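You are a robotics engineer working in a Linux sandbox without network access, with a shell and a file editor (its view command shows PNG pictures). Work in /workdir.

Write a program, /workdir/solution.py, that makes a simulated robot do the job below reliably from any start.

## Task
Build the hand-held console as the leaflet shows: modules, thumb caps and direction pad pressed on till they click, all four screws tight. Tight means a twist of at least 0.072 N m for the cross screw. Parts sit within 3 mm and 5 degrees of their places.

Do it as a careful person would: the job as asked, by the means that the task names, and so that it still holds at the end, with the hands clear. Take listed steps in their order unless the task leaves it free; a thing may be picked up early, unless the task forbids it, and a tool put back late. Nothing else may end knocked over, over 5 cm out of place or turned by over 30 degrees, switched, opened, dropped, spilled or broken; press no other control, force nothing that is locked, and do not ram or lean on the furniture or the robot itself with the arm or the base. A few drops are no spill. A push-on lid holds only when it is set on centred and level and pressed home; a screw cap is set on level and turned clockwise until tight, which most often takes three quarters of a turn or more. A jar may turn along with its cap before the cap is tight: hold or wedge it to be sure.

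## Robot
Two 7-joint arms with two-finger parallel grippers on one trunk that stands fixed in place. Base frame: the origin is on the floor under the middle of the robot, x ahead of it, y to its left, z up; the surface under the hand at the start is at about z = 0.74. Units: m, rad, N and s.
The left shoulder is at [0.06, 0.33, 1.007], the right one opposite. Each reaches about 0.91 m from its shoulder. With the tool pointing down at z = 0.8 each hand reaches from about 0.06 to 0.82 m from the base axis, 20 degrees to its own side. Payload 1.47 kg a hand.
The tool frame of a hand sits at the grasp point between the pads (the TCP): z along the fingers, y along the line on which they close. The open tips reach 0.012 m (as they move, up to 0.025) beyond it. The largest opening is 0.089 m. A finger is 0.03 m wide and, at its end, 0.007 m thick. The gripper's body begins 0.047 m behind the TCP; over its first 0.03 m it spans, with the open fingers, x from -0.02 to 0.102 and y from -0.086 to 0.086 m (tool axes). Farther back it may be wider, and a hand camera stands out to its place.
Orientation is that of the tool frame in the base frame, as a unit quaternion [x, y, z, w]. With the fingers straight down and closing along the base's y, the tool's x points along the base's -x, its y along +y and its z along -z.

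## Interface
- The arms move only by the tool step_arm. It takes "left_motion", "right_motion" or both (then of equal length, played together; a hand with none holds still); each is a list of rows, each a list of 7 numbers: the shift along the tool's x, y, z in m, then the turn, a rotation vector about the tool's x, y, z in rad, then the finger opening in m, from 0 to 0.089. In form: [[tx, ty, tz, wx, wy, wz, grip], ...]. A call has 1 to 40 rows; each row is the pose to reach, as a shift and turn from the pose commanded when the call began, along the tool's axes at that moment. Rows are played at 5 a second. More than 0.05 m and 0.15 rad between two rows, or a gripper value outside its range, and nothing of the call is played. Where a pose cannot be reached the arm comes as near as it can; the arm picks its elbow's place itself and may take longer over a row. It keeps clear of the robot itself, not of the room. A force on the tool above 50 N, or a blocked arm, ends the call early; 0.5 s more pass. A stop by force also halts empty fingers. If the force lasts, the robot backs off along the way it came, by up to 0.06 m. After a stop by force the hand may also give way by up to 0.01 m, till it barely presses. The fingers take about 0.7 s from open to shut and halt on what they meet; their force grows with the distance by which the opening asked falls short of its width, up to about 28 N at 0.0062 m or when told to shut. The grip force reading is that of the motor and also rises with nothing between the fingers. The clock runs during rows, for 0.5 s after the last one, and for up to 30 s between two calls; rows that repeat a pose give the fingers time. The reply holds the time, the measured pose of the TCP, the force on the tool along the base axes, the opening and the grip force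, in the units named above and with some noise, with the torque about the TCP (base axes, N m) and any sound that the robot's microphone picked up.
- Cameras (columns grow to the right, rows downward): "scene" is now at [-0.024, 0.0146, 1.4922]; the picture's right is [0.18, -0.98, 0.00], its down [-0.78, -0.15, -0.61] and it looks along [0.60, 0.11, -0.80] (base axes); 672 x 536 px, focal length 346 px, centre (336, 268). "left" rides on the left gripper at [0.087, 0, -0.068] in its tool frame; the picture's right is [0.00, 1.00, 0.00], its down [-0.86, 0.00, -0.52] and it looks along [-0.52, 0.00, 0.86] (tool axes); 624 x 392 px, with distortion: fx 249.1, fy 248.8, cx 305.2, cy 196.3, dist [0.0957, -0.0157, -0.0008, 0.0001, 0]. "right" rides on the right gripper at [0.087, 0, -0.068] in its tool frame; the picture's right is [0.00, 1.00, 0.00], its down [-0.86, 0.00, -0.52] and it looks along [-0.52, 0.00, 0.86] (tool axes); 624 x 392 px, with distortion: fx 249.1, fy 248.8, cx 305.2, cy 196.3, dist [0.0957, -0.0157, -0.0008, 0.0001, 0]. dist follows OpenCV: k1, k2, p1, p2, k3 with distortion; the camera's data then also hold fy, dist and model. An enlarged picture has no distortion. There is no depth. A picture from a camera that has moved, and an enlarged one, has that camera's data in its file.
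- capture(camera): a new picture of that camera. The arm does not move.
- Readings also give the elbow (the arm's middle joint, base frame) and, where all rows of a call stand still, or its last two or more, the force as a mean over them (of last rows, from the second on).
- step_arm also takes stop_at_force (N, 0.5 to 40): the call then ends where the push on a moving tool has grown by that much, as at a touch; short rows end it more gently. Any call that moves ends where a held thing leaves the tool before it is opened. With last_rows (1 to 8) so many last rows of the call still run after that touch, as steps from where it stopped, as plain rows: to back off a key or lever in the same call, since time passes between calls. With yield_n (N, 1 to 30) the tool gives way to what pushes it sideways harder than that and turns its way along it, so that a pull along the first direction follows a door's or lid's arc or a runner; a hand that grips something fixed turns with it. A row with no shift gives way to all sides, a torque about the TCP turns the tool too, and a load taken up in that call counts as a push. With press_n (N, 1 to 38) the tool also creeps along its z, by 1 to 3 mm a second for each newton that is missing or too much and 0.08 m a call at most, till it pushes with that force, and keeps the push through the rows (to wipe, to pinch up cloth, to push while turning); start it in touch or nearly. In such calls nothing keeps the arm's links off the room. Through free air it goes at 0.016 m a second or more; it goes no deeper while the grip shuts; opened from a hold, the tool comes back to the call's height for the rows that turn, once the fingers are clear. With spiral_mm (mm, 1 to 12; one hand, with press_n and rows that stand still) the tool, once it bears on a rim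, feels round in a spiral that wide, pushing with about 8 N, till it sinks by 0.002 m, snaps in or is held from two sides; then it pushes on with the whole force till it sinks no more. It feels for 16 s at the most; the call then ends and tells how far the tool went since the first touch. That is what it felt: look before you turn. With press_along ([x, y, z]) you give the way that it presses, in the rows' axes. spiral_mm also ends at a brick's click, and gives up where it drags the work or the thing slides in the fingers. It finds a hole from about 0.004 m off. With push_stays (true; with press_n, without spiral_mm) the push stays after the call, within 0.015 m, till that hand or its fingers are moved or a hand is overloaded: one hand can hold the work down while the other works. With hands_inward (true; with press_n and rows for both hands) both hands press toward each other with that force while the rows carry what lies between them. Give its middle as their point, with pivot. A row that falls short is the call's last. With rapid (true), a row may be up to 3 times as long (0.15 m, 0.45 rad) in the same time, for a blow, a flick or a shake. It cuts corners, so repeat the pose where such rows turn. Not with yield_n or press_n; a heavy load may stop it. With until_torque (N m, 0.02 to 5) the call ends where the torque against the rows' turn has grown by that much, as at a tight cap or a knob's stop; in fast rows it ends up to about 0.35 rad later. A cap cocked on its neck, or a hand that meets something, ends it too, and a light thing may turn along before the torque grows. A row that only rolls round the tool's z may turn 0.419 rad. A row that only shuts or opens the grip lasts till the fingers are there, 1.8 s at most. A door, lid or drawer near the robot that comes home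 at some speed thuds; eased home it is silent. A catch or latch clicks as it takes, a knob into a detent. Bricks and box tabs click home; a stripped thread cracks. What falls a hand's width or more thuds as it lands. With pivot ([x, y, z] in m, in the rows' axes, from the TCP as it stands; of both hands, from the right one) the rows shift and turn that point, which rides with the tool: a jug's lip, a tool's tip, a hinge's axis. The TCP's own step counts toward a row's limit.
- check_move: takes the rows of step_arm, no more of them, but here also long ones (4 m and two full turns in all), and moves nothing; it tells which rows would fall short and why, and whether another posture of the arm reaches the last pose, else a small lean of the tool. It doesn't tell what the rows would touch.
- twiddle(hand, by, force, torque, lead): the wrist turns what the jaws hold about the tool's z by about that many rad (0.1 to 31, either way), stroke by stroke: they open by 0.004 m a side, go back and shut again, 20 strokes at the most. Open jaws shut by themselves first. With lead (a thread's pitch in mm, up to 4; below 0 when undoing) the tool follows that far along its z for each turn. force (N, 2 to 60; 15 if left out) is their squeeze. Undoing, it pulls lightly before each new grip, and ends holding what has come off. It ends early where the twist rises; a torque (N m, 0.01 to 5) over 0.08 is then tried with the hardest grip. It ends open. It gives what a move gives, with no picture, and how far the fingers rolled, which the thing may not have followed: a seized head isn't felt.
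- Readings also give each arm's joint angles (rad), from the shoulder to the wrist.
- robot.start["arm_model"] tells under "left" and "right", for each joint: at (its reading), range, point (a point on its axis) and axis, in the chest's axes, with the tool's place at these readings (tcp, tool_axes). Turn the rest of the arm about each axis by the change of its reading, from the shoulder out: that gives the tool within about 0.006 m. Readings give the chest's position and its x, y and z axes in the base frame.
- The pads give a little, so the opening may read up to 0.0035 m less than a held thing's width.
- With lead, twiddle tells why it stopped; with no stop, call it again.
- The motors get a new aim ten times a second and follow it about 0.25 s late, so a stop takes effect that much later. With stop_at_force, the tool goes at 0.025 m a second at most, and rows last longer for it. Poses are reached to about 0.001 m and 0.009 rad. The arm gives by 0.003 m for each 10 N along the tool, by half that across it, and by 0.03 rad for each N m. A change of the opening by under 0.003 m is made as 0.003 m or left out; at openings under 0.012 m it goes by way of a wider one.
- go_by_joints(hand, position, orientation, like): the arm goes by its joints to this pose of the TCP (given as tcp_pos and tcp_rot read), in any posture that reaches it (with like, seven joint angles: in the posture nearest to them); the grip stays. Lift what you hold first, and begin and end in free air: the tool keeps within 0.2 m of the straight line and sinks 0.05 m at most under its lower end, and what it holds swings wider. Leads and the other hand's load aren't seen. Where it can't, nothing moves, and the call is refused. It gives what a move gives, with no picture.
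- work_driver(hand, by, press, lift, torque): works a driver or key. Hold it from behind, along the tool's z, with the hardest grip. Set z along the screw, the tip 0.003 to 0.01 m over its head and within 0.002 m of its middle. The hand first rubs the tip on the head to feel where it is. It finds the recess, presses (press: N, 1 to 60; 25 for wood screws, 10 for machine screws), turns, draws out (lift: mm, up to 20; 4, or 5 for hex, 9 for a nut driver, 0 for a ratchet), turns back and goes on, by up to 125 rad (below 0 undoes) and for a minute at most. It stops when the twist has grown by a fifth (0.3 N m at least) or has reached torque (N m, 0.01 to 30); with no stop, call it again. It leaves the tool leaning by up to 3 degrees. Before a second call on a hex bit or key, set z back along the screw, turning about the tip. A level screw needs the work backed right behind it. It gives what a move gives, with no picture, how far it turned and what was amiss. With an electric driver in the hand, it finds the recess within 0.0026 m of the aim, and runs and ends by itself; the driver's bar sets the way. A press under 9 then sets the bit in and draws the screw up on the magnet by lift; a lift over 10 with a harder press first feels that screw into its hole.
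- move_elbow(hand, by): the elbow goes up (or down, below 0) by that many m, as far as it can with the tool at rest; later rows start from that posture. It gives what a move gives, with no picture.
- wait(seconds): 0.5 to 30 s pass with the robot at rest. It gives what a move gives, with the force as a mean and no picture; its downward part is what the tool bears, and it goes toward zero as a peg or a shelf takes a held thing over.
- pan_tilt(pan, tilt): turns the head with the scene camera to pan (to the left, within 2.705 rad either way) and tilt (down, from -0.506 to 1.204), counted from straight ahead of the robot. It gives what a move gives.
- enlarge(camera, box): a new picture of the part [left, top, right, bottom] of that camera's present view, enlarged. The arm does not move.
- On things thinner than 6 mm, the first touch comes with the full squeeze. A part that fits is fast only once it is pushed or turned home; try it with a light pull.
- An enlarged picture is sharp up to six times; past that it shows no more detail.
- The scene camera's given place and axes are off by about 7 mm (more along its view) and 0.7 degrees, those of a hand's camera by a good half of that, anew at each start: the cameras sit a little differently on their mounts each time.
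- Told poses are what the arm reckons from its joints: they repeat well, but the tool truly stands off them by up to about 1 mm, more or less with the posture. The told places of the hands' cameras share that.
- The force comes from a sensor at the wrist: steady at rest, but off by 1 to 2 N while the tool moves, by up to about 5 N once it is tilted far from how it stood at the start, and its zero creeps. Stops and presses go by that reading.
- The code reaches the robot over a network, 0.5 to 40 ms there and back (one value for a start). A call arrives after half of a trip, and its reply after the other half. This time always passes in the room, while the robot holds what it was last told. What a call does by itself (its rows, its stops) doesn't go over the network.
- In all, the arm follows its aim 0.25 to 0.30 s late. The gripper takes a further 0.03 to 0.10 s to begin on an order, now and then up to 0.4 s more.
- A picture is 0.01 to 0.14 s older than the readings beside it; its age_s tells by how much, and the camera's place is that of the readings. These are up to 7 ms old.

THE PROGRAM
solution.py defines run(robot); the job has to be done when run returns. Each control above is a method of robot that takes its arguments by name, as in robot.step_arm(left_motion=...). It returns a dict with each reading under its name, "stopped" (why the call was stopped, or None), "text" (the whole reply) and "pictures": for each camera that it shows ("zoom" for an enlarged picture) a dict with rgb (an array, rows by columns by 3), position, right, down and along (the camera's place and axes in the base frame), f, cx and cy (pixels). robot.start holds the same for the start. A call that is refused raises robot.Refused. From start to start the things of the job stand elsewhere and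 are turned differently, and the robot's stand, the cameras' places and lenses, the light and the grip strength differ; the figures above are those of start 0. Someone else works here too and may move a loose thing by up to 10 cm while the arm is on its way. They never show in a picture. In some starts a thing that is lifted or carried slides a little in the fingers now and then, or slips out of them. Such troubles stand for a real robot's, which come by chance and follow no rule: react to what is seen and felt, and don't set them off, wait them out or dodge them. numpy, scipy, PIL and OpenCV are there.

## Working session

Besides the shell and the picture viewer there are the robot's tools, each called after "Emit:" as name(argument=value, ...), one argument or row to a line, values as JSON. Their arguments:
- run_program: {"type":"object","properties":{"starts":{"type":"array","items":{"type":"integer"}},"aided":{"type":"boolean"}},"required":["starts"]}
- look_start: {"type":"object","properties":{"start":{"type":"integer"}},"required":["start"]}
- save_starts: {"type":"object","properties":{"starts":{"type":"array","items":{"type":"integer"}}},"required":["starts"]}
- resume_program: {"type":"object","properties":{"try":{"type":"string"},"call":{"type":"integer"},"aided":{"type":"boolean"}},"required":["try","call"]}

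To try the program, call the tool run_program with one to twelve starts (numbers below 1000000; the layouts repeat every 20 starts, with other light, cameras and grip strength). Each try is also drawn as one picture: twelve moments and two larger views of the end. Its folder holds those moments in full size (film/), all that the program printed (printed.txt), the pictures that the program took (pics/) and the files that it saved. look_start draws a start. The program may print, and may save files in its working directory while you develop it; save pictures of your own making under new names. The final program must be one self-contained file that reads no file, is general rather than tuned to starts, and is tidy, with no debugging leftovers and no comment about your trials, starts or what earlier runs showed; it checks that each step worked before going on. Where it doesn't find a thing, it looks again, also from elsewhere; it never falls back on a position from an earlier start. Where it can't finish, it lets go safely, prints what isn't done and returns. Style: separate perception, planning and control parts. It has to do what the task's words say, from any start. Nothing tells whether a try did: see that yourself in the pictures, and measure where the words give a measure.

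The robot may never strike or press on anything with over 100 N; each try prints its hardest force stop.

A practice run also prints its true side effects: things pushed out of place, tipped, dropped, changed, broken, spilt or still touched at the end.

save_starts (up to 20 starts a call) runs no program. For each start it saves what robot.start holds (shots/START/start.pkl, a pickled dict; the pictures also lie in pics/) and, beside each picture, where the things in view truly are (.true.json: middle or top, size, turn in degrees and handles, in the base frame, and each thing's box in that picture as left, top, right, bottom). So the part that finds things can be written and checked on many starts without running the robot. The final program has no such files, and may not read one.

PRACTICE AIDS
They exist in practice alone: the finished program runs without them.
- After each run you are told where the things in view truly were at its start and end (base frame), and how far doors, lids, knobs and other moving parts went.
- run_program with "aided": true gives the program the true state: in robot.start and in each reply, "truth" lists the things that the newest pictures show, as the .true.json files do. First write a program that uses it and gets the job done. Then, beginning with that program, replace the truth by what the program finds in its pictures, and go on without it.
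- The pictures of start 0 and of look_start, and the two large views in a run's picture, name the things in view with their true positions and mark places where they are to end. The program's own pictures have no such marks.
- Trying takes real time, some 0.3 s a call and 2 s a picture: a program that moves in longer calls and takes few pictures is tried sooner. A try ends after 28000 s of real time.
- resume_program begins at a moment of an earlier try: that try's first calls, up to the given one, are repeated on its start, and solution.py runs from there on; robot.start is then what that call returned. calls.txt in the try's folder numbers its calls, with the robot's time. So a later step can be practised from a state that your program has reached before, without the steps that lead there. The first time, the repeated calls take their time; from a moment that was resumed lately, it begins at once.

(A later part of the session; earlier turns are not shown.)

```bash
cd /workdir && cat src/e_planning*
```

```text
# ======================================================================== planning: arms and grips

DOWN = np.diag([1.0, -1.0, -1.0, 1.0])
CAMERA_LEAN = np.arctan2(0.5175, 0.8557)
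CAMERA = shift(0.087, 0, -0.068) @ turn_y(-CAMERA_LEAN) @ turn_z(np.pi / 2)
WIDE_OPEN, RELEASE = 0.089, 6.5 * MM
SHOULDER_RADIUS, POST_RADII = 0.165, (0.19, 0.225, 0.225)
BENCH = 0.74
ABOVE_ALL = BENCH + 0.066
OVER_PARTS, OVER_BARE = 0.031, 0.012
BODY = np.array([(x, y, z) for x in (-0.025, 0.105) for y in (-0.086, 0, 0.086) for z in (-0.047, -0.08)]
                + [(0.125, y, z) for y in (-0.05, 0, 0.05) for z in (-0.06, -0.12)]
                + [(0.056 * np.cos(a), 0.056 * np.sin(a), z) for a in np.arange(12) * np.pi / 6
                   for z in (-0.077, -0.12, -0.18, -0.24, -0.3)])


def finger_points(width):
    """Points on the outside of both fingers, in the tool frame."""
    half, tip = width / 2, finger_reach(width)
    ends = [(x, y, 0.0 if abs(x) < 0.014 else -0.002)
            for x in np.linspace(-0.015, 0.015, 11) for y in (0, 0.0035, 0.007)]
    backs = [(x, 0.0145, z) for x in np.linspace(-0.0095, 0.0095, 5) for z in (-0.009, -0.02)]
    return np.array([(x, side * (half + y), tip + z) for x, y, z in ends + backs for side in (-1, 1)])


def corners_of(shape):
    return np.array(list(itertools.product((-0.5, 0.5), (-0.5, 0.5), (0, 1)))) * shape.size


def equivalents(shape, pose, steps=12):
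    """The poses in which the part looks the same."""
    period = shape.period or 2 * np.pi / steps
    return [pose @ turn_z(k * period) for k in range(int(round(2 * np.pi / period)))]


class Kinematics:
    """One arm's joints, from the model that the robot gives."""

    def __init__(self, model, chest):
        self.axes = unit(model["axis"]) @ chest[:3, :3].T
        self.points = apply(chest, model["point"])
        self.at = np.array(model["at"])
        self.low, self.high = np.array(model["range"]).T
        self.tool = chest @ frame(Rotation.from_matrix(np.array(model["tool_axes"]).T).as_matrix(), model["tcp"])
        self.shoulder = self.points[0]
        self.posts = np.array([self.shoulder, self.shoulder * [1, -1, 1], self.shoulder * [-1, 0, 1]])[:, :2]
        self.barred = []

    def forward(self, joints):
        """The tool's pose, and a point on each joint's axis with that axis."""
        rot, pos = np.eye(3), np.zeros(3)
        points, axes = np.empty((7, 3)), np.empty((7, 3))
        for k, (point, axis, angle) in enumerate(zip(self.points, self.axes, joints - self.at)):
            points[k], axes[k] = rot @ point + pos, rot @ axis
            rot = rot @ rotation(axis, angle)
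            pos = points[k] - rot @ point
        return frame(rot, pos) @ self.tool, points, axes

    def seed(self, pose):
        wrist = pose[:3, 3] - 0.247 * pose[:3, 2] - self.shoulder
        joints = np.array([np.sign(self.axes[0, 2]) * np.arctan2(wrist[1], wrist[0]), 0.3, 0, 1.5, 0, 1.3, 0])
        tool, _, axes = self.forward(joints)
        rest = tool[:3, :3].T @ pose[:3, :3]
        joints[6] = np.arctan2(rest[1, 0] - rest[0, 1], rest[0, 0] + rest[1, 1]) * np.sign(axes[6] @ tool[:3, 2])
        return joints

    def solve(self, pose, seed=None):
        """Joint angles for the pose, with the elbow up; None where there are none."""
        if np.linalg.norm(pose[:3, 3] - 0.2 * pose[:3, 2] - self.shoulder) > 0.79:
            return None
        joints = self.seed(pose) if seed is None else np.array(seed, float)
        for _ in range(50):
            tool, points, axes = self.forward(joints)
            miss = np.r_[pose[:3, 3] - tool[:3, 3],
                         0.3 * Rotation.from_matrix(pose[:3, :3] @ tool[:3, :3].T).as_rotvec(),
                         -0.004 * joints[2]]
            jacobian = np.vstack([np.cross(axes, tool[:3, 3] - points).T, 0.3 * axes.T, 0.004 * np.eye(7)[2]])
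            change = np.linalg.solve(jacobian.T @ jacobian + 1e-5 * np.eye(7), jacobian.T @ miss)
            joints = wrap(joints + change * min(1.0, 0.4 / max(np.abs(change).max(), 1e-9)))
            joints[3] = np.clip(joints[3] % (2 * np.pi), 0.45, 3.3) if joints[3] < -2 else max(joints[3], 0.45)
            if np.abs(change).max() < 1e-3:
                break
        within = np.all((joints > self.low + 0.03) & (joints < self.high - 0.03))
        return joints if within and np.linalg.norm(miss[:6]) < 1 * MM else None

    def strain(self, pose):
        """How awkward the pose is for the arm; infinite where it should not be tried."""
        joints = self.solve(pose)
        if joints is None:
            return np.inf
        room = np.minimum(joints - self.low, self.high - joints)
        points = self.forward(joints)[1]
        wrist = np.r_[points[[4, 6]], apply(pose, [(0, 0, -0.07)])]
        off_posts = (np.linalg.norm(wrist[:, None, :2] - self.posts, axis=2) - POST_RADII).min()
        if joints[3] < 0.6 or room.min() < 0.1 or points[3:6, 2].min() < BENCH + 0.13 or off_posts < 0:
            return np.inf
        refusals = sum(apart(pose, other) < 0.12 and pose[:3, 2] @ other[:3, 2] > 0.85 for other in self.barred)
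        return float(3 * np.clip(0.5 - room, 0, None).sum() + 3 * max(0.0, 1.0 - joints[3])
                     + 2 * max(0.0, 0.35 - abs(joints[5])) + 0.1 * abs(joints[6]) + 0.1 * abs(joints[4])
                     + 30 * max(0.0, 0.05 - off_posts) + 3 * refusals)

    def route(self, start, goal, depth=3):
        """Postures between which joint motion keeps the tool near the straight line."""
        middle = self.forward((start + goal) / 2)[0]
        straight = (self.forward(start)[0][:3, 3] + self.forward(goal)[0][:3, 3]) / 2
        away = middle[:3, 3] - straight
        if depth and (np.linalg.norm(away) > 0.06 or away[2] < -0.008):
            via = self.solve(frame(middle[:3, :3], straight), (start + goal) / 2)
            if via is not None:
                return self.route(start, via, depth - 1) + self.route(via, goal, depth - 1)
        return [goal]


class Room:
    """What the hands have to keep off: the bench with the things on it, and the leaflet at its back.

    Until the leaflet has been seen, they keep off the back of the bench along its whole length.
    """

    def __init__(self):
        self.foot, self.half_width = flat(0.78, 0.1, BENCH, 0), 2.0
        self.survey = None

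    def gaps(self, points):
        """How far the points are in front of the leaflet's face, or beside it."""
        local = apply(inverse(self.foot @ turn_y(LEAFLET_LEAN)), points)
        return np.maximum(-local[..., 0], np.abs(local[..., 1]) - self.half_width)

    def gap(self, points):
        return float(self.gaps(points).min())

    def crowding(self, tool, width):
        """By how much the gripper at this pose comes nearer to the leaflet than it should; infinite on the bench."""
        body = apply(tool, BODY)
        low = body[body[:, 2] < BENCH + OVER_PARTS]
        if len(low) and (low[:, 2].min() < BENCH + OVER_BARE
                         or self.survey.spare[self.survey.plan.cells(low)].min() < 0.028):
            return np.inf
        return max(0.0, 0.008 - self.gap(body), 0.003 - self.gap(apply(tool, finger_points(width))))

    def admits(self, tool, width):
        return self.crowding(tool, width) == 0


class Grip:
    """A way to take a part: where the finger tips are in the part's frame, and how far apart.

    At a yaw of zero the fingers close along the part's y. A lean turns the tool about that line, a roll across it.
    `edge` is how far from the middle of the fingers' ends the part is taken, `axle` the height of a lying round part.
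    In a `bearing` grip the fingers' ends are set on the part. `rest` is the part's pose over a place on the bench
    at which it is laid down, `leeway` how far short of the grip the fingers may be stopped, and `shortfall` by how
    much their opening may read less than the width.
    """

    def __init__(self, x, y, tips, yaw, width, play=12, edge=0, lean=0.0, roll=0.0, axle=None, risk=0.0, bearing=False,
                 shortfall=3.6):
        self.tips, self.width, self.bearing, self.shortfall = tips * MM, width * MM, bearing, shortfall * MM
        self.rest, self.leeway = np.eye(4), max(1.2 * MM, 3.2 * MM - self.tips)
        self.opening = min(WIDE_OPEN, self.width + play * MM)
        self.cost = risk + 2 * float(np.hypot(lean, roll))
        tool = (flat(x * MM, y * MM, 0, yaw) @ DOWN @ turn_y(lean) @ turn_x(roll)
                @ shift(-edge * MM, 0, -finger_reach(self.width)))
        lack = self.tips - apply(tool, np.r_[finger_points(self.width), finger_points(self.opening)])[:, 2].min()
        aside = 0.0 if axle is None else (axle * MM - lack) * np.tan(roll)
        self.tool = shift(z=lack) @ turn_z(yaw) @ shift(y=aside) @ turn_z(-yaw) @ tool

    def footprint(self):
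        """Points of the part's frame that the fingers sweep or lean over, with a margin."""
        ys = np.linspace(self.width / 2, self.opening / 2 + 0.0095, 12)
        return apply(self.tool, [(x, side * y, finger_reach(self.width) - back) for x in np.linspace(-0.017, 0.017, 24)
                                 for y in ys for side in (-1, 1) for back in (0, 0, 0.012)])


class OddGrip(Grip):
    """A grip on a part that has fallen. It is laid down as near to its proper attitude as the hand can lean
    while the gripper's body keeps the given headroom over the bench."""

    ATTITUDES = np.array([DOWN @ turn_y(lean) @ turn_x(roll)
                          for lean in np.arange(-25, 37) * 0.03 for roll in np.arange(-4, 5) * 0.08])

    def __init__(self, shape, tool, width, opening, bite, cost, headroom):
        self.tool, self.width, self.opening, self.bearing = tool, width, opening, False
        self.leeway, self.shortfall = max(1.2 * MM, bite - 2 * MM), min(7 * MM, 0.65 * width)
        hold, ups = inverse(tool), self.ATTITUDES[:, 2, :3].T
        part, fingers, body = ((points @ ups).min(axis=0)
                               for points in (apply(hold, shape.hull), finger_points(opening), BODY))
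        floors = np.minimum(part, fingers - 0.5 * MM)
        misses = np.abs(np.arccos(np.clip((hold @ shape.own)[:3, 2] @ ups, -1, 1)) - tilt_of(shape.own))
        costs = 3 * misses + 10 * np.clip(misses - 1.3, 0, 0.6) + 80 * (part - floors) + 0.4 * np.arccos(-ups[2])
        costs[body - floors < headroom + 0.5 * MM] = np.inf
        best = np.argmin(costs)
        laid = self.ATTITUDES[best] @ hold
        self.rest = turn_z(-yaw_of(laid)) @ shift(*-apply(laid, shape.middle)[:2], -floors[best]) @ laid
        self.cost = cost + costs[best]


def approaches(shape, pose, walls):
    """Tool frames at the part's middle whose fingers close on opposite faces of it, nearly so, or along given walls."""
    body = pose @ shape.own
    body, turns = (body, (0, np.pi / 2)) if shape.body.period else (spun(body, UP), np.arange(6) * np.pi / 6)
    lines = [body[:3, 2]] + [(body @ turn_z(turn))[:3, 1] for turn in turns]
    lines = [line for line in lines if abs(line[2]) < 0.65]
    lines += [unit([*unit(line[:2]), np.sign(line[2]) * max(0.15, abs(line[2]) - 0.3)])
              for line in lines if abs(line[2]) > 0.25]
    lines += [wall for wall in walls if all(abs(wall @ line) < 0.995 for line in lines)]
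    for line, lean in itertools.product(lines + [-line for line in lines],
                                        (-0.52, -0.42, -0.2, 0, 0.3, 0.6, 0.88, 1.0, 1.07)):
        down = unit(line * line[2] - UP)
        yield frame(np.c_[np.cross(line, down), line, down], apply(pose, shape.middle)) @ turn_y(lean)


def pinches(points):
    """Where the fingers' ends may go to pinch a part whose points are given along the tool's axes, from its middle.

    Each comes as a cost, the middle between the ends, the width, and how far inside the pads the part is met.
    """
    nearest, side = points[:, 2].min(), np.abs(points[:, 0]).max()
    edges = np.unique(np.round(np.linspace(-1, 1, 9) * min(0.02, 0.0105 + 0.3 * side), 3))
    for edge, depth in itertools.product(edges, np.arange(nearest + 3 * MM, min(8 * MM, nearest + 0.034), 1.25 * MM)):
        inside = np.minimum(0.015 - np.abs(points[:, 0] - edge), depth - points[:, 2])
        sure, near = points[inside > 2 * MM], points[inside > -1.5 * MM, 1]
        if len(sure) < 6 or np.ptp(near) > np.ptp(sure[:, 1]) + 1 * MM:
            continue
        faces = sure[:, 1].min(), sure[:, 1].max()
        met = [(inside > 2 * MM) & (np.abs(points[:, 1] - face) < 0.3 * MM) for face in faces]
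        first, second = (points[contact].mean(axis=0) * [1, 0, 1] for contact in met)
        width, bite = faces[1] - faces[0], min(inside[contact].max() for contact in met)
        skew = np.linalg.norm(first - second) / max(width, 1 * MM)
        if 4 * MM < width < WIDE_OPEN - 0.008 and skew < 0.9:
            cost = (max(4 * skew, 14 * skew - 4) + 50 * np.linalg.norm(first + second)
                    + 300 * max(0.0, 5 * MM - bite) + 5 * abs(edge))
            yield cost, (edge, np.mean(faces), depth), width, bite


def either_way(x, y, tips, yaw, width, play=12, leans=(0,), edge=9, risk=0.0):
    """A grip with the camera on one side or the other. A leaning one takes the part near the lower finger corner."""
    return [Grip(x, y, tips, yaw + turn, width, play, -edge * np.sign(lean), lean, risk=risk)
            for turn in (0, np.pi) for lean in leans]


def looking_at(point, distance, yaw, slant=0.0):
    """The tool's pose at which the camera has the point a little above the middle of its picture.

    Without a slant the camera is right over the point; with one it stands off to the tool's x.
    """
    rot = turn_z(yaw) @ DOWN @ turn_y(CAMERA_LEAN - 0.17 - slant)
    sight = (rot @ CAMERA)[:3, :3] @ [0, -np.sin(0.17), np.cos(0.17)]
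    return frame(rot[:3, :3], np.asarray(point) - distance * sight - rot[:3, :3] @ CAMERA[:3, 3])


def spread_out(poses, count):
    """Some of the poses, as differently turned as can be."""
    turns = Rotation.from_matrix([pose[:3, :3] for pose in poses])
    axes = np.array([pose[:3, 2] for pose in poses])
    nearest, chosen = np.full(len(poses), np.inf), [0]
    while len(chosen) < min(count, len(poses)):
        last = chosen[-1]
        other = (turns * turns[last].inv()).magnitude() + np.linalg.norm(axes - axes[last], axis=1)
        nearest = np.minimum(nearest, other)
        chosen.append(int(np.argmax(nearest)))
    return [poses[k] for k in chosen]


def free_places(survey, room, size, margin, yaws):
    """Level poses at which a thing of this size stands on bare bench, with the room left round each."""
    places = np.stack(np.meshgrid(np.arange(0.28, 0.68, 0.008), np.arange(-0.3, 0.45, 0.008)), axis=-1).reshape(-1, 2)
    radius = min(size[1] / 2, 0.014)
    xs, ys = (np.linspace(radius - s / 2, s / 2 - radius, int(s / 0.012) + 1) for s in size[:2])
    spots = np.array([(x, y, 0) for x in xs for y in ys])
    for yaw in yaws:
        spare = room[survey.plan.cells(places[:, None] + apply(turn_z(yaw), spots)[:, :2])].min(axis=1) - radius
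< truncated lines 274-367 >
...), True),
    Step(PROCESSOR, (-23.75, 4, 15.8), BOARD, BY_THE_FINS, 6, 3.5, (0, 0, 14.6), (18, 26, 34), True),
    Step(SCREEN, (0, 4, 31.5), BOARD, either_way(0, 0, 1, 0, 58), 5),
    Step(FRONT, (0, 0, 14), BACK, either_way(0, -39, 21.5, 0, 32, 16), 26, 4.5),
]
SCREW_STEPS = [Step(LYING_SCREW, (x, y, 48.2), FRONT, screw_grips([0]), 3.3, 1.3) for x, y in SCREW_HOLES]
OUTER_STEPS = [
    Step(PAD, (-86, -12, 35.3), FRONT, [Grip(0, 0, 9, 0, 27)], 7, 3.5, (0, 0, 14), (10, 19)),
    *(Step(CAP, (x, 23, 36), FRONT, [Grip(0, 0, 10.5, 0, 19)], 9, 4, (0, 0, 15), (6, 11)) for x in (-86, 86)),
]
LOOSE_GRIPS = {
    BACK: either_way(0, -53.5, 4.5, 0, 3, 20) + either_way(0, 53.5, 4.5, 0, 3, 14),
    SPEAKER: [Grip(0, 0, 1.5, 0, 28, edge=-9 * np.sign(lean), lean=lean) for lean in LEANS],
    BATTERY: two_ways(1.5, 36, 60, leans=LEANS),
    BOARD: [grip for yaw in (QUARTER, QUARTER - 0.7, QUARTER + 0.7)
            for grip in either_way(86, -16, 15, yaw, 28.6, leans=LEANS, edge=4)]
    + [grip for x, y in SCREEN_POSTS for yaw in (0, QUARTER)
       for grip in either_way(x, y, 10.5, yaw, 9, leans=LEANS, risk=1.0)],
    AMPLIFIER: two_ways(1.5, 34, 24, leans=LEANS),
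    PROCESSOR: two_ways(1.5, 40, 40, leans=LEANS),
    SCREEN: either_way(0, 0, 1, 0, 58, leans=LEANS, edge=13)
    + [grip for x in (0, -15, 15, -30, 30, -45, 45) for play in (12, 6) if x or play < 12
       for grip in either_way(x, 0, 1, 0, 58, play, risk=abs(x) / 30 + (12 - play) / 8)],
    FRONT: either_way(0, -39, 12, 0, 32, 16, leans=LEANS) + either_way(0, 43, 12, 0, 24, 16, leans=LEANS),
    PAD: [Grip(0, 0, 6, 0, 27, edge=-9 * np.sign(lean), lean=lean) for lean in LEANS],
    CAP: [Grip(0, 0, 6, 0, 19, edge=-9 * np.sign(lean), lean=lean) for lean in LEANS],
    LYING_SCREW: screw_grips(LEANS + (0.8, -0.8), (0, np.pi), (0, 0.45, -0.45, 0.85, -0.85)) + END_TO_END,
    LYING_DRIVER: BY_THE_NECK + BY_THE_SHAFT,
}
PLATE = 42 * MM
BUTTON_TOPS = [np.array((x, y, 32)) * MM for x, y in BUTTONS]
FROM_BEHIND = shift(z=74.5 * MM) @ turn_x(np.pi)
HANDLE_WIDTH = 32 * MM


def tip_of(load):
    """The held screwdriver's tip in the tool frame."""
    return apply(load.hold @ LYING_DRIVER.own, (0, 0, DRIVER_TIP))


class Console:
    """Where the console stands and what has been fitted so far."""

    def __init__(self):
        self.pose = None
        self.fitted = []

    def blockers(self, but=None):
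        return [(shape.solids, self.pose @ seat) for shape, seat in self.fitted if shape is not but]

    def seat_of(self, part):
        return next(seat for shape, seat in self.fitted if shape is part)

    def pose_of(self, part):
        return self.pose @ self.seat_of(part)

    def gap(self, points):
        """How far the points are from the console and from all that stands out of it."""
        outline = np.array([box(0, 0, 0.24, 0.11, 0, 0.051)])
        return np.inf if self.pose is None else float(clearances(points, outline, self.pose).min())

    def beneath(self, pose, margin=0.0):
        """Whether the console stands under this place, or within the margin of it."""
        return self.gap([(*pose[:2, 3], BENCH + 0.025)]) < margin

    def clearances(self, points):
        """How far each point is from the fitted parts."""
        if self.gap(points) > 0.01:
            return np.full(len(points), 0.01)
        return np.min([np.full(len(points), 0.01)]
                      + [clearances(points, *blocker) for blocker in self.blockers()], axis=0)

    def hides(self, part, pose, eye):
        """The share of a loose part that the console hides from the eye."""
        if not self.beneath(pose, 0.07):
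            return 0.0
        points = apply(pose, part.walls[::len(part.walls) // 40 | 1]) + 2 * MM * UP
        return float(np.any([hidden(points, eye, *blocker) for blocker in self.blockers()], axis=0).mean())

    def admits(self, part, pose, play):
        """Whether a loose part can lie at this pose: not sunk into anything, and not a fitted look-alike."""
        points, middle = apply(pose, part.walls[::len(part.walls) // 90 | 1]), apply(pose, part.middle)
        taken = [apply(self.pose @ seat, spot) for shape, seat in self.fitted
                 for spot in [shape.middle] * (shape is part.body) + BUTTON_TOPS * (shape is BOARD and part is SCREW)]
        return (all(np.linalg.norm(spot - middle) > 0.008 for spot in taken)
                and points[:, 2].min() > BENCH - 3 * MM - play
                and np.mean(self.clearances(points) < -play) < 0.15)

    def leaves_be(self, part, pose):
        """Whether a part at this pose lies as it was laid out: level, and on the bench or on its trestles."""
        return near_level(part, pose) and pose[2, 3] < BENCH + part.rests.max() + 5 * MM and not self.beneath(pose)

    def remove(self, step):
        self.fitted = [(shape, seat) for shape, seat in self.fitted if not np.allclose(seat, step.seat)]

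    def top_shell(self):
        return FRONT if any(shape is FRONT for shape, _ in self.fitted) else BACK

    def correct(self, part, seen_at):
        self.pose = seen_at @ inverse(self.seat_of(part))


class Way:
    """A way to move a part: by which hand and grip, from which of its like poses, to where and at what cost."""

    def __init__(self, cost=np.inf, hand=None, grip=None, start=None, goal=None):
        self.cost, self.hand, self.grip, self.start, self.goal = cost, hand, grip, start, goal


def cheapest(ways):
    return min(ways, key=lambda way: way.cost, default=Way())


class Planner:
    """Chooses hands, grips and places to look from."""

    def __init__(self, hands, room, console):
        self.hands, self.room, self.console = hands, room, console
        self.failed_grasps = []

    def viewpoint(self, point, distance, hands):
        """A hand and a pose from which its camera looks down on the point."""
        ways = []
        for hand in hands:
            outward = np.arctan2(*(point - hand.arm.shoulder)[1::-1])
            far = 3 * np.linalg.norm(point - hand.arm.shoulder) + 0.2 * hand.parked + 2 * (hand.load is None)
            for turn, slant in itertools.product((0, -0.7, 0.7, -1.5, 1.5, 3), (0, -0.3, 0.3, -0.6)):
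                pose = hand.raised(looking_at(point, distance, outward + turn, slant))
                if self.room.admits(pose, WIDE_OPEN):
                    ways.append(Way(hand.arm.strain(pose) + far + 2 * abs(slant) + 0.05 * abs(turn), hand, goal=pose))
                    if ways[-1].cost < far + 0.25:
                        break
        return cheapest(ways)

    def calibration_poses(self, hand, pose):
        """Poses from which the hand's camera sees a shell from many sides."""
        poses = [hand.raised(looking_at(apply(pose, (x, 0, 0)), distance, yaw, slant))
                 for x, distance, slant in ((0, 0.2, 0), (0.04, 0.21, 0.37), (-0.04, 0.21, 0.37), (0, 0.24, -0.35))
                 for yaw in np.radians([0, 45, -45, 90, -90, 135, -135, 180])]
        poses = [p for p in poses if self.room.admits(p, WIDE_OPEN) and hand.arm.strain(p) < 1.5]
        return sorted(spread_out(poses, 7), key=lambda p: hand.arm.solve(p)[6]) if poses else []

    def first_within_reach(self, hand, poses):
        """The first of the poses that the hand can take over the things on the bench, or else the last."""
        poses = [hand.raised(pose) for pose in poses]
        return next((p for p in poses if self.room.admits(p, hand.opening) and hand.arm.strain(p) < 3), poses[-1])

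    def tool_cost(self, hand, tool, grip):
        crowding = max(self.room.crowding(tool, grip.opening), 0.006 - self.console.gap(apply(tool, BODY)))
        cost = np.inf if crowding > 0.008 else hand.arm.strain(tool)
        return cost if np.isinf(cost) else 600 * crowding + max(cost, hand.arm.strain(shift(z=0.07) @ tool))

    def cramp(self, tool, opening):
        """The cost of fingers that come too near to the parts of the console."""
        fingers = apply(tool, finger_points(opening)) + 1.5 * MM * UP
        return 1000 * max(0.0, 2 * MM - self.console.clearances(fingers).min())

    def odd_grips(self, shape, pose):
        """For each approach to a fallen part, the best grips for which the fingers find room."""
        def free(grip):
            tool = pose @ grip.tool
            fingers = apply(tool, finger_points(grip.opening))
            floor = BENCH + (7.5 * MM if self.console.gap(fingers) < -2 * MM else 0.5 * MM)
            return (fingers[:, 2].min() > floor and self.room.admits(tool, grip.opening)
                    and self.console.clearances(np.r_[fingers, fingers - 0.02 * tool[:3, 2]]).min() > 1 * MM)
        grips = []
        for axes in approaches(shape, pose, self.console.pose[:3, :2].T if self.console.beneath(pose, 0.04) else []):
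            local = inverse(pose) @ axes
            ways = [(local @ shift(*place) @ shift(z=-finger_reach(width)), width, width + play, bite, cost + risk)
                    for cost, place, width, bite in pinches(apply(inverse(local), shape.walls))
                    for play, risk in ((0.012, 0), (0.006, 0.4))]
            least = np.inf
            for headroom in (OVER_PARTS, OVER_BARE):
                ranked = sorted((OddGrip(shape, *way, headroom) for way in ways), key=lambda grip: grip.cost)
                grip = next(filter(free, (grip for grip in ranked if grip.cost < least - 0.3)), None)
                if grip is None:
                    break
                grips.append(grip)
                least = grip.cost
        return sorted(grips, key=lambda grip: grip.cost)

    def pick_cost(self, hand, shape, pose, grip, clutter):
        tool = pose @ grip.tool
        lowest = apply(tool, finger_points(grip.opening))[:, 2].min() - BENCH
        cost = np.inf if lowest < -5 * MM else self.tool_cost(hand, tool, grip) + grip.cost
        if np.isfinite(cost):
            eye = (shift(z=0.025) @ tool @ CAMERA)[:3, 3]
            cost += self.cramp(tool, grip.opening) + 6 * self.console.hides(shape, pose, eye)
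        if clutter is not None and lowest < 0.02:
            cost += 200 * max(0.0, clutter.share(apply(pose, grip.footprint())) - 0.004)
        tried = [apart(tool, failed) < 0.015 and abs(tool[:3, 1] @ failed[:3, 1]) > 0.9
                 for failed in self.failed_grasps]
        return cost + 2 * sum(tried)

    def seat_cost(self, hand, seat, grip):
        return self.tool_cost(hand, seat @ grip.tool, grip) + self.cramp(seat @ grip.tool, grip.width + RELEASE)

    def bench_cost(self, hand, place, grip):
        return self.tool_cost(hand, place @ grip.rest @ grip.tool, grip)

    def choose(self, found, goals, grips, cost_there, hands=None):
        """The cheapest way from where the part lies to one of the goals, which come with a cost each."""
        ways = []
        for hand, grip in itertools.product(hands or self.hands, grips):
            starts = [found.pose] if isinstance(grip, OddGrip) else equivalents(found.shape, found.pose)
            here = cheapest(Way(self.pick_cost(hand, found.shape, pose, grip, found.clutter), start=pose)
                            for pose in starts)
            if here.cost < cheapest(ways).cost:
                there = cheapest(Way(cost + cost_there(hand, goal, grip), goal=goal) for cost, goal in goals)
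                ways.append(Way(here.cost + there.cost + 0.1 * hand.parked, hand, grip, here.start, there.goal))
        return cheapest(ways)

    def to_seat(self, step, found):
        seats = [(0, self.console.pose @ seat) for seat in step.seats()]
        return self.choose(found, seats, step.grips, self.seat_cost) if near_level(found.shape, found.pose) else Way()

    def loose_grips(self, found):
        """The grips by which the part can be moved to another place on the bench."""
        shape, pose = found.shape, found.pose
        lies_free = self.console.leaves_be(shape, pose) and not self.console.beneath(pose, shape.radius + 0.02)
        if shape.radius > 0.04 or lies_free:
            return LOOSE_GRIPS[shape]
        return LOOSE_GRIPS[shape] * near_level(shape, pose) + self.odd_grips(shape, pose)

    def bench_goals(self, shape, pose, survey):
        """Free places for the part that both hands reach, each with a cost."""
        places = relay_places(survey, shape, pose, [hand.arm.shoulder for hand in self.hands])
        if shape.period == 0 and places:
            return [(places[0][0], place) for place in equivalents(shape, places[0][1])]
        return places

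    def to_relay(self, step, found, survey):
        """The way to a free place on the bench from which the part is easily fitted."""
        goals = [(cost + self.to_seat(step, Found(found.shape, place)).cost, place)
                 for cost, place in self.bench_goals(found.shape, found.pose, survey)]
        return self.choose(found, [goal for goal in goals if np.isfinite(goal[0])], self.loose_grips(found),
                           self.bench_cost)

    def aside(self, hand, survey):
        """Where the hand can lay down what it holds."""
        load = hand.load
        way = cheapest(Way(cost + self.bench_cost(hand, place, load.grip), goal=place)
                       for cost, place in self.bench_goals(load.shape, load.source, survey))
        return load.source if np.isinf(way.cost) else way.goal

    def upright(self, hand, point, tip):
        """The tool's pose, pointing down, that has the tip of what it holds at the point."""
        outward = np.arctan2(*(point - hand.arm.shoulder)[1::-1])
        poses = [flat(*point, outward + turn) @ DOWN @ shift(*-tip) for turn in (0, 0.8, -0.8)]
        return cheapest(Way(hand.arm.strain(pose), goal=pose) for pose in poses)

    def driving_hand(self):
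        """The hand that best reaches all four screws with the screwdriver."""
        tip = apply(inverse(FROM_BEHIND), (0, 0, DRIVER_TIP))
        points = [apply(self.console.pose @ step.seat, (0, 0, 0.03)) for step in SCREW_STEPS]
        return cheapest(Way(sum(min(50, self.upright(hand, point, tip).cost) for point in points)
                            - 2 * np.sign(hand.arm.shoulder[1]), hand) for hand in self.hands).hand

    def meeting(self, side_hand, rear_hand, beside):
        """Where the screwdriver is passed between the hand at its neck and the one behind it."""
        ways = []
        toward = np.sign(rear_hand.arm.shoulder[1])
        for x, y, turn, rise, spin in itertools.product((0.4, 0.48), (-0.07, 0, 0.07), (0, 0.4, -0.4),
                                                        (0.7, 1.0), (0, 0.5, -0.5)):
            pose = flat(x, y, BENCH + 0.19, toward * QUARTER + turn) @ turn_y(QUARTER - rise) @ turn_z(spin)
            cost = sum(hand.arm.strain(pose @ tool @ shift(z=-back))
                       for hand, tool in ((side_hand, beside), (rear_hand, FROM_BEHIND)) for back in (0, 0.1))
            ways.append(Way(cost + abs(spin) + abs(turn), goal=pose))
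        return cheapest(ways).goal
```

```bash
cd /workdir && sed -n 278,582p src/g_job.py
```

```text
    def sight_load(self, hand, sure=True):
        """Measures how the part sits between the fingers. Unless it has to be `sure`, a poor look is let pass."""
        load = hand.load
        views = hand.photograph(bounds(load.shape, hand.pose @ load.hold, 0.005), most=3)
        result = held_fit(load.shape, load.hold, hand.pose, views)
        if result.quality >= 0.45:
            load.hold = inverse(hand.pose) @ result.pose
        elif sure:
            raise Setback(f"the {load.shape.name} does not sit in the fingers as it should")

    def sight_offered(self, hand, giver, driver, from_behind, sure):
        """Measures where the screwdriver is that the other hand holds out at about this pose.

        Unless it has to be `sure`, a poor look is let pass.
        """
        views = hand.photograph(bounds(LYING_DRIVER, driver @ inverse(LYING_DRIVER.own), 0.005), most=3)
        for view in views:
            view.covers.append((gripper_solids(giver.width), giver.pose))
        if from_behind:
            result = blade_fit(driver, views, 6 * MM, swinging=False)
        else:
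            result = fit(DRIVER, driver, views, [0.003] * 3 + [0.005, 0.005, 1e-4], np.geomspace(5 * MM, 0.6 * MM, 6))
        if result.quality < 0.45 and sure:
            raise Setback("the screwdriver is not where the other hand holds it out")
        return driver if result.quality < 0.45 else result.pose

    def photograph_seat(self, hand, step):
        seat = self.console.pose @ step.seat
        reach = max(0.05, step.shape.radius + 0.015)
        points = bounds(step.guide, self.console.pose_of(step.guide), 0.003)
        return hand.photograph_beyond(seat[:3, 3] + np.clip(points - seat[:3, 3], -reach, reach))

    def sight_console(self, guide, views, doubt):
        """Corrects the console's pose by one of its parts."""
        before, blockers = self.console.pose_of(guide), self.console.blockers(but=guide)
        if doubt > 1.5 * MM:
            first = track(guide, levelled(before), views, doubt, blockers)
            result = max(first, settle_fit(guide, first.pose, views, 2.5 * MM, blockers=blockers),
                         key=lambda r: r.quality)
        else:
            result = settle_fit(guide, before, views, doubt, 0.004, blockers)
        if result.quality < 0.45:
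            raise Setback("the console is no longer where it was")
        self.console.correct(guide, result.pose)

    def sight_seated(self, hand, step, enough=0.5):
        """Looks from two places whether the part is in its seat. Returns its pose, or else None."""
        console, body = self.console, step.shape.body
        tool, views = hand.pose, []
        hand.opening = WIDE_OPEN
        for backs in ((0,), (0.07, 0.04, 0.02, -0.03)):
            hand.travel(self.planner.first_within_reach(hand, [shift(z=0.015) @ tool @ shift(-back) for back in backs]))
            views += hand.photograph(bounds(body, console.pose @ step.seat, 0.03), most=2)
        if body is not FRONT:
            blockers = console.blockers(but=step.guide) + [(body.solids, console.pose @ step.seat)]
            guide = track(step.guide, levelled(console.pose_of(step.guide)), views, 0.008, blockers)
            if guide.quality < 0.45:
                return None
            console.correct(step.guide, guide.pose)
        result = seated_fit(body, console.pose @ step.seat, views, console.blockers(), step.slack)
        miss = untwist(inverse(console.pose @ step.seat) @ result.pose)
        most_tilt = 0.2 if body is SCREW else 0.04 if step.snug else 0.07
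        level = miss[2] < step.slack + 1 * MM and np.linalg.norm(miss[3:5]) < most_tilt
        return result.pose if result.quality > enough and level and np.linalg.norm(miss[:2]) < 2.8 * MM else None

    def recheck_seat(self, step):
        """Looks whether a part last seen near its seat has ended in it. Returns the hand that looked, and the pose."""
        seat, place = self.console.pose @ step.seat, self.last_seen.get(step.shape)
        if place is None or apart(place, seat) > 0.04:
            return None, None
        hand = self.hover_over(seat[:3, 3], max(0.17, 1.7 * step.shape.radius))
        return hand, None if hand is None else self.sight_seated(hand, step)

    def check_fitted(self, step):
        """Makes sure that a fitted part is still in its seat, even if another one has fallen on it."""
        hand = self.hover_over((self.console.pose @ step.seat)[:3, 3], 1.7 * step.shape.radius)
        if hand is not None and self.sight_seated(hand, step, 0.35) is None:
            raise Undone(step)

    def sight_blade(self, hand, doubt=6 * MM):
        """Measures how the screwdriver that is held from behind sits in the hand."""
        own = hand.load.hold @ LYING_DRIVER.own
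        views = hand.photograph(square_round(hand.pose @ own @ shift(z=DRIVER_TIP), 0.025), 0.1 * MM)
        fits = (blade_fit(hand.pose @ own, views, reach, swinging=True) for reach in (doubt, 16 * MM))
        result = next((result for result in fits if result.quality >= 0.5), None)
        if result is None:
            raise Setback("the screwdriver does not sit in the fingers as it should")
        hand.load.hold = inverse(hand.pose) @ result.pose @ inverse(LYING_DRIVER.own)


# ======================================================================== the job: handling

class Handler:
    """Takes things up, lays them down and passes the screwdriver from hand to hand."""

    def __init__(self, planner, lookout):
        self.planner, self.lookout = planner, lookout

    def pick(self, shape, way):
        """Takes the part, after a last look from the side of the fingers and from just above it."""
        hand, grip, lookout = way.hand, way.grip, self.lookout
        lookout.last_seen[shape] = way.start
        lookout.use(hand).rise()
        hand.opening = grip.opening
        reach = apply(way.start @ grip.tool, finger_points(grip.opening))[:, 2].min()
        lift = shift(z=max(0.0, apply(way.start, shape.walls)[:, 2].max() - reach) + 0.012)
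        hand.travel(self.planner.first_within_reach(
            hand, [lift @ way.start @ grip.tool @ shift(-back, 0, -0.02) for back in (0.05, 0.025, 0)]))
        if abs(hand.width - grip.opening) > 3 * MM:
            hand.set_fingers(grip.opening)
        pose, views = lookout.sight_loose(hand, shape, way.start)
        self.planner.failed_grasps.append(pose @ grip.tool)
        hand.travel(lift @ pose @ grip.tool)
        pose = lookout.sight_again(hand, shape, pose, views)
        grasp = pose @ grip.tool
        hand.settle(grasp @ shift(z=-lift[2, 3] / abs(grasp[2, 2])), tolerance=0.4 * MM)
        touches = not hand.glide(shift(z=1.5 * MM * grip.bearing) @ grasp, 1.5 * MM, stop_at_force=3.5)
        if hand.pose[2, 3] - grasp[2, 3] > grip.leeway and touches:
            raise Setback(f"the fingers met something beside the {shape.name}")
        if shape is LYING_SCREW and not isinstance(grip, OddGrip) and (touches or hand.feel_down(4 * MM)):
            pose, touches = shift(z=hand.lowest_point() - pose[2, 3]) @ pose, True
        if grip.bearing:
            hand.feel_down(3.5 * MM, 1.5, 0.4 * MM)
            pose = shift(z=hand.lowest_point() - grip.tips - pose[2, 3]) @ pose
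        elif touches:
            hand.lift(1 * MM)
        else:
            hand.settle(grasp, tolerance=0.7 * MM)
        hand.close_on(grip.width)
        if not -grip.shortfall < hand.width - grip.width < 2.5 * MM:
            raise Setback(f"the fingers did not close on the {shape.name}")
        hold, width = inverse(hand.pose) @ pose, hand.width
        hold[1, 3] = inverse(grip.tool)[1, 3]
        if not hand.lift(0.006, 2 * MM, stop_at_force=8):
            raise Setback(f"the {shape.name} does not come away")
        self.planner.failed_grasps.pop()
        hand.load = Load(shape, hold, width, grip, pose)
        lookout.note_taken(shape, pose)
        hand.check_load()
        hand.rise()

    def put_down(self, hand, pose):
        """Sets the held part on the bench."""
        load = hand.load
        pose = flat(*pose[:2, 3], hand.bench, yaw_of(pose)) @ load.grip.rest
        self.lookout.use(hand).travel(hand.raised(pose @ inverse(load.hold)))
        self.lookout.sight_load(hand, sure=False)
        hand.travel(shift(z=0.02) @ pose @ inverse(load.hold))
        hand.feel_down(0.028, pace=1 * MM)
        self.lookout.last_seen[load.shape] = hand.pose @ load.hold
        hand.let_go(load.grip.opening)
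        hand.withdraw()

    def relay(self, shape, way):
        self.pick(shape, way)
        self.put_down(way.hand, way.goal)

    def lay_aside(self, hand):
        """Lays the held part where the bench was bare before and still is, as far as the arm lets that be seen."""
        survey = self.lookout.glance()
        survey.bare &= self.lookout.survey.bare
        self.put_down(hand, self.planner.aside(hand, survey))

    def pass_over(self, giver, taker, driver, tool, width):
        """Passes the screwdriver, which the giver holds at the pose `driver`, to a hand that takes it at `tool`."""
        taker.opening = width + 0.028
        taker.travel(driver @ tool @ shift(z=-0.1))
        taker.set_fingers(taker.opening)
        try:
            for back, sure in ((0.1, False), (0.06, True)):
                taker.glide(driver @ tool @ shift(z=-back), 0.01)
                driver = self.lookout.sight_offered(taker, giver, driver, tool is FROM_BEHIND, sure)
            if not taker.glide(driver @ tool, 0.005, stop_at_force=4):
                raise Setback("the hand met something as it reached for the screwdriver")
            taker.set_fingers(0)
            if abs(taker.width - width) > 4 * MM:
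                raise Setback("the fingers did not close on the screwdriver")
        except Setback:
            taker.let_go(width + 0.028)
            taker.back_off(0.09, 0.01)
            raise
        hold = inverse(taker.pose) @ driver @ inverse(LYING_DRIVER.own)
        load = Load(LYING_DRIVER, hold, taker.width, giver.load.grip, giver.load.source)
        giver.let_go(giver.width + 0.025)
        giver.back_off(0.08, 0.01)
        taker.load = load
        giver.park()


class Fitter:
    """Brings parts to their seats in the console."""

    NUDGES = [(0, 0), (0, 0), (0.9, 0), (-0.9, 0), (0, 0.7), (0, -0.7)]
    MOST_RELAYS = 4

    def __init__(self, console, planner, lookout, handler):
        self.console, self.planner, self.lookout, self.handler = console, planner, lookout, handler
        self.snaps_before, self.tried = {}, set()

    def snaps(self):
        return sum(hand.snaps for hand in self.planner.hands)

    def clicked(self, step):
        return bool(step.forces) and self.snaps() > self.snaps_before[step]

    def fetch(self, step):
        """Takes up the step's part so that it can be fitted, by way of a place on the bench if need be."""
        for last in [False] * self.MOST_RELAYS + [True]:
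            found = self.lookout.find(step.shape)
            way = self.planner.to_seat(step, found)
            if way.cost > 4 and not last:
                self.lookout.look_over_bench()
                relay = self.planner.to_relay(step, found, self.lookout.survey)
                if relay.cost + 1 < way.cost:
                    self.handler.relay(step.shape, relay)
                    continue
            if np.isinf(way.cost):
                self.lookout.refuted.append((step.shape, found.pose))
                raise Setback(f"no hand can bring the {step.shape.name} to its place")
            self.handler.pick(step.shape, way)
            return way

    def offer(self, hand, step, seat):
        """Brings the held part close over its seat, measuring both on the way. Returns the tool's pose at the seat."""
        def target():
            return self.console.pose @ seat @ inverse(hand.load.hold)
        lookout = self.lookout
        asides = {FRONT: [(0, 0.1), (0, -0.1), (0, 0.06), (0, -0.06)],
                  LYING_SCREW: [(-0.025, 0, -0.09), (-0.015, 0, -0.06), (0, 0, -0.03)]
                  }.get(step.shape, [(-0.06, 0), (-0.04, 0), (-0.02, 0)])
        hand.travel(self.planner.first_within_reach(
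            hand, [shift(z=step.entry + 0.03) @ target() @ shift(*aside) for aside in asides + [(0, 0)]]))
        lookout.sight_load(hand)
        views = lookout.photograph_seat(hand, step)
        lookout.sight_console(step.guide, views, 0.006)
        width, planned = hand.load.grip.width, self.console.pose @ seat @ hand.load.grip.tool
        if self.planner.cramp(target(), width) > max(1.8, self.planner.cramp(planned, width) + 1):
            raise Setback(f"the {step.shape.name} has slid in the fingers")
        hand.travel(shift(z=step.entry + (0.008 if step.shape is LYING_SCREW else 0.005)) @ target())
        lookout.sight_load(hand)
        lookout.sight_console(step.guide, views + lookout.photograph_seat(hand, step), 0.8 * MM)
        if step.shape is LYING_SCREW:
            self.gauge_screw(hand, step)
        return target()

    def gauge_screw(self, hand, step):
        """Touches the front shell with the held screw, which tells how far from the camera the screw is."""
        inward = -unit(self.console.pose[:3, :2] @ step.seat[:2, 3])
        hand.glide(shift(*7 * MM * inward) @ hand.aim)
        hand.rest()
        if not hand.feel_down(0.013, 1.5, 0.5 * MM):
            raise Setback("the screw does not meet the front shell")
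        hand.rest()
        tip = apply(hand.load.hold @ LYING_SCREW.own, (0, 0, SCREW_TIP))
        sight = tip - CAMERA[:3, 3]
        error = apply(inverse(self.console.pose) @ hand.pose, tip)[2] - PLATE
        hand.load.hold = shift(*-sight * error / (hand.pose[2, :3] @ sight)) @ hand.load.hold
        hand.lift(0.004)
        self.lookout.sight_load(hand)

    def lower(self, hand, step, target):
        """Lowers the held part until it rests, and pushes one that has to click. Tells whether it went in.

        The push shoves a snug part back against the finger tips, so its height is then told by theirs.
        """
        def short():
            home = self.console.pose @ step.seat @ hand.load.grip.tool if step.snug else target
            return hand.pose[2, 3] - home[2, 3]
        free, is_screw = hand.rest(), step.shape is LYING_SCREW
        leading = apply(LYING_SCREW.own, [(0, 0, SCREW_TIP)]) if is_screw else corners_of(step.shape)[::2] * 0.7
        hand.settle(shift(z=step.entry + 0.0025) @ target, apply(hand.load.hold, leading))
        for attempt in range(3):
            before = short()
            if step.snug and attempt:
                hand.feel_in()
            else:
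                gently = {"force": 1.5, "pace": 0.4 * MM} if is_screw else {}
                hand.feel_down(before + (-0.003 if step.shape is FRONT else 0.0015), **gently)
                if step.snug:
                    hand.press(step.forces[:1])
            hand.rest()
            if self.clicked(step):
                return True
            if short() < step.slack or (before - short() < 0.4 * MM and not step.snug):
                break
        if short() >= (step.entry - 1 * MM if step.snug else step.slack) and not hand.tug(free):
            return False
        return not step.forces or hand.press(step.forces) or not step.snug

    def press_home(self, hand, step, pose):
        """Presses on the part's top with the shut fingers. Tells whether that ends at the height it should."""
        yaw = yaw_of(pose) + wrap(yaw_of(hand.pose) - yaw_of(pose), np.pi) if step.snug else yaw_of(hand.pose)
        tool = flat(*apply(pose, step.crown), yaw) @ DOWN @ shift(z=-finger_reach(0))
        hand.set_fingers(0)
        hand.travel(shift(z=0.012) @ tool)
        hand.feel_down(0.02, pace=1 * MM)
        hand.press((10, 18) if self.clicked(step) else (10, 18, 26, 34))
        miss = hand.lowest_point() - apply(self.console.pose @ step.seat, step.crown)[2]
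        hand.withdraw()
        return abs(miss) < 2 * MM

    def bring(self, step):
        """Fetches the part and leaves it in its seat. Returns the hand and the part's pose."""
        way = self.fetch(step)
```

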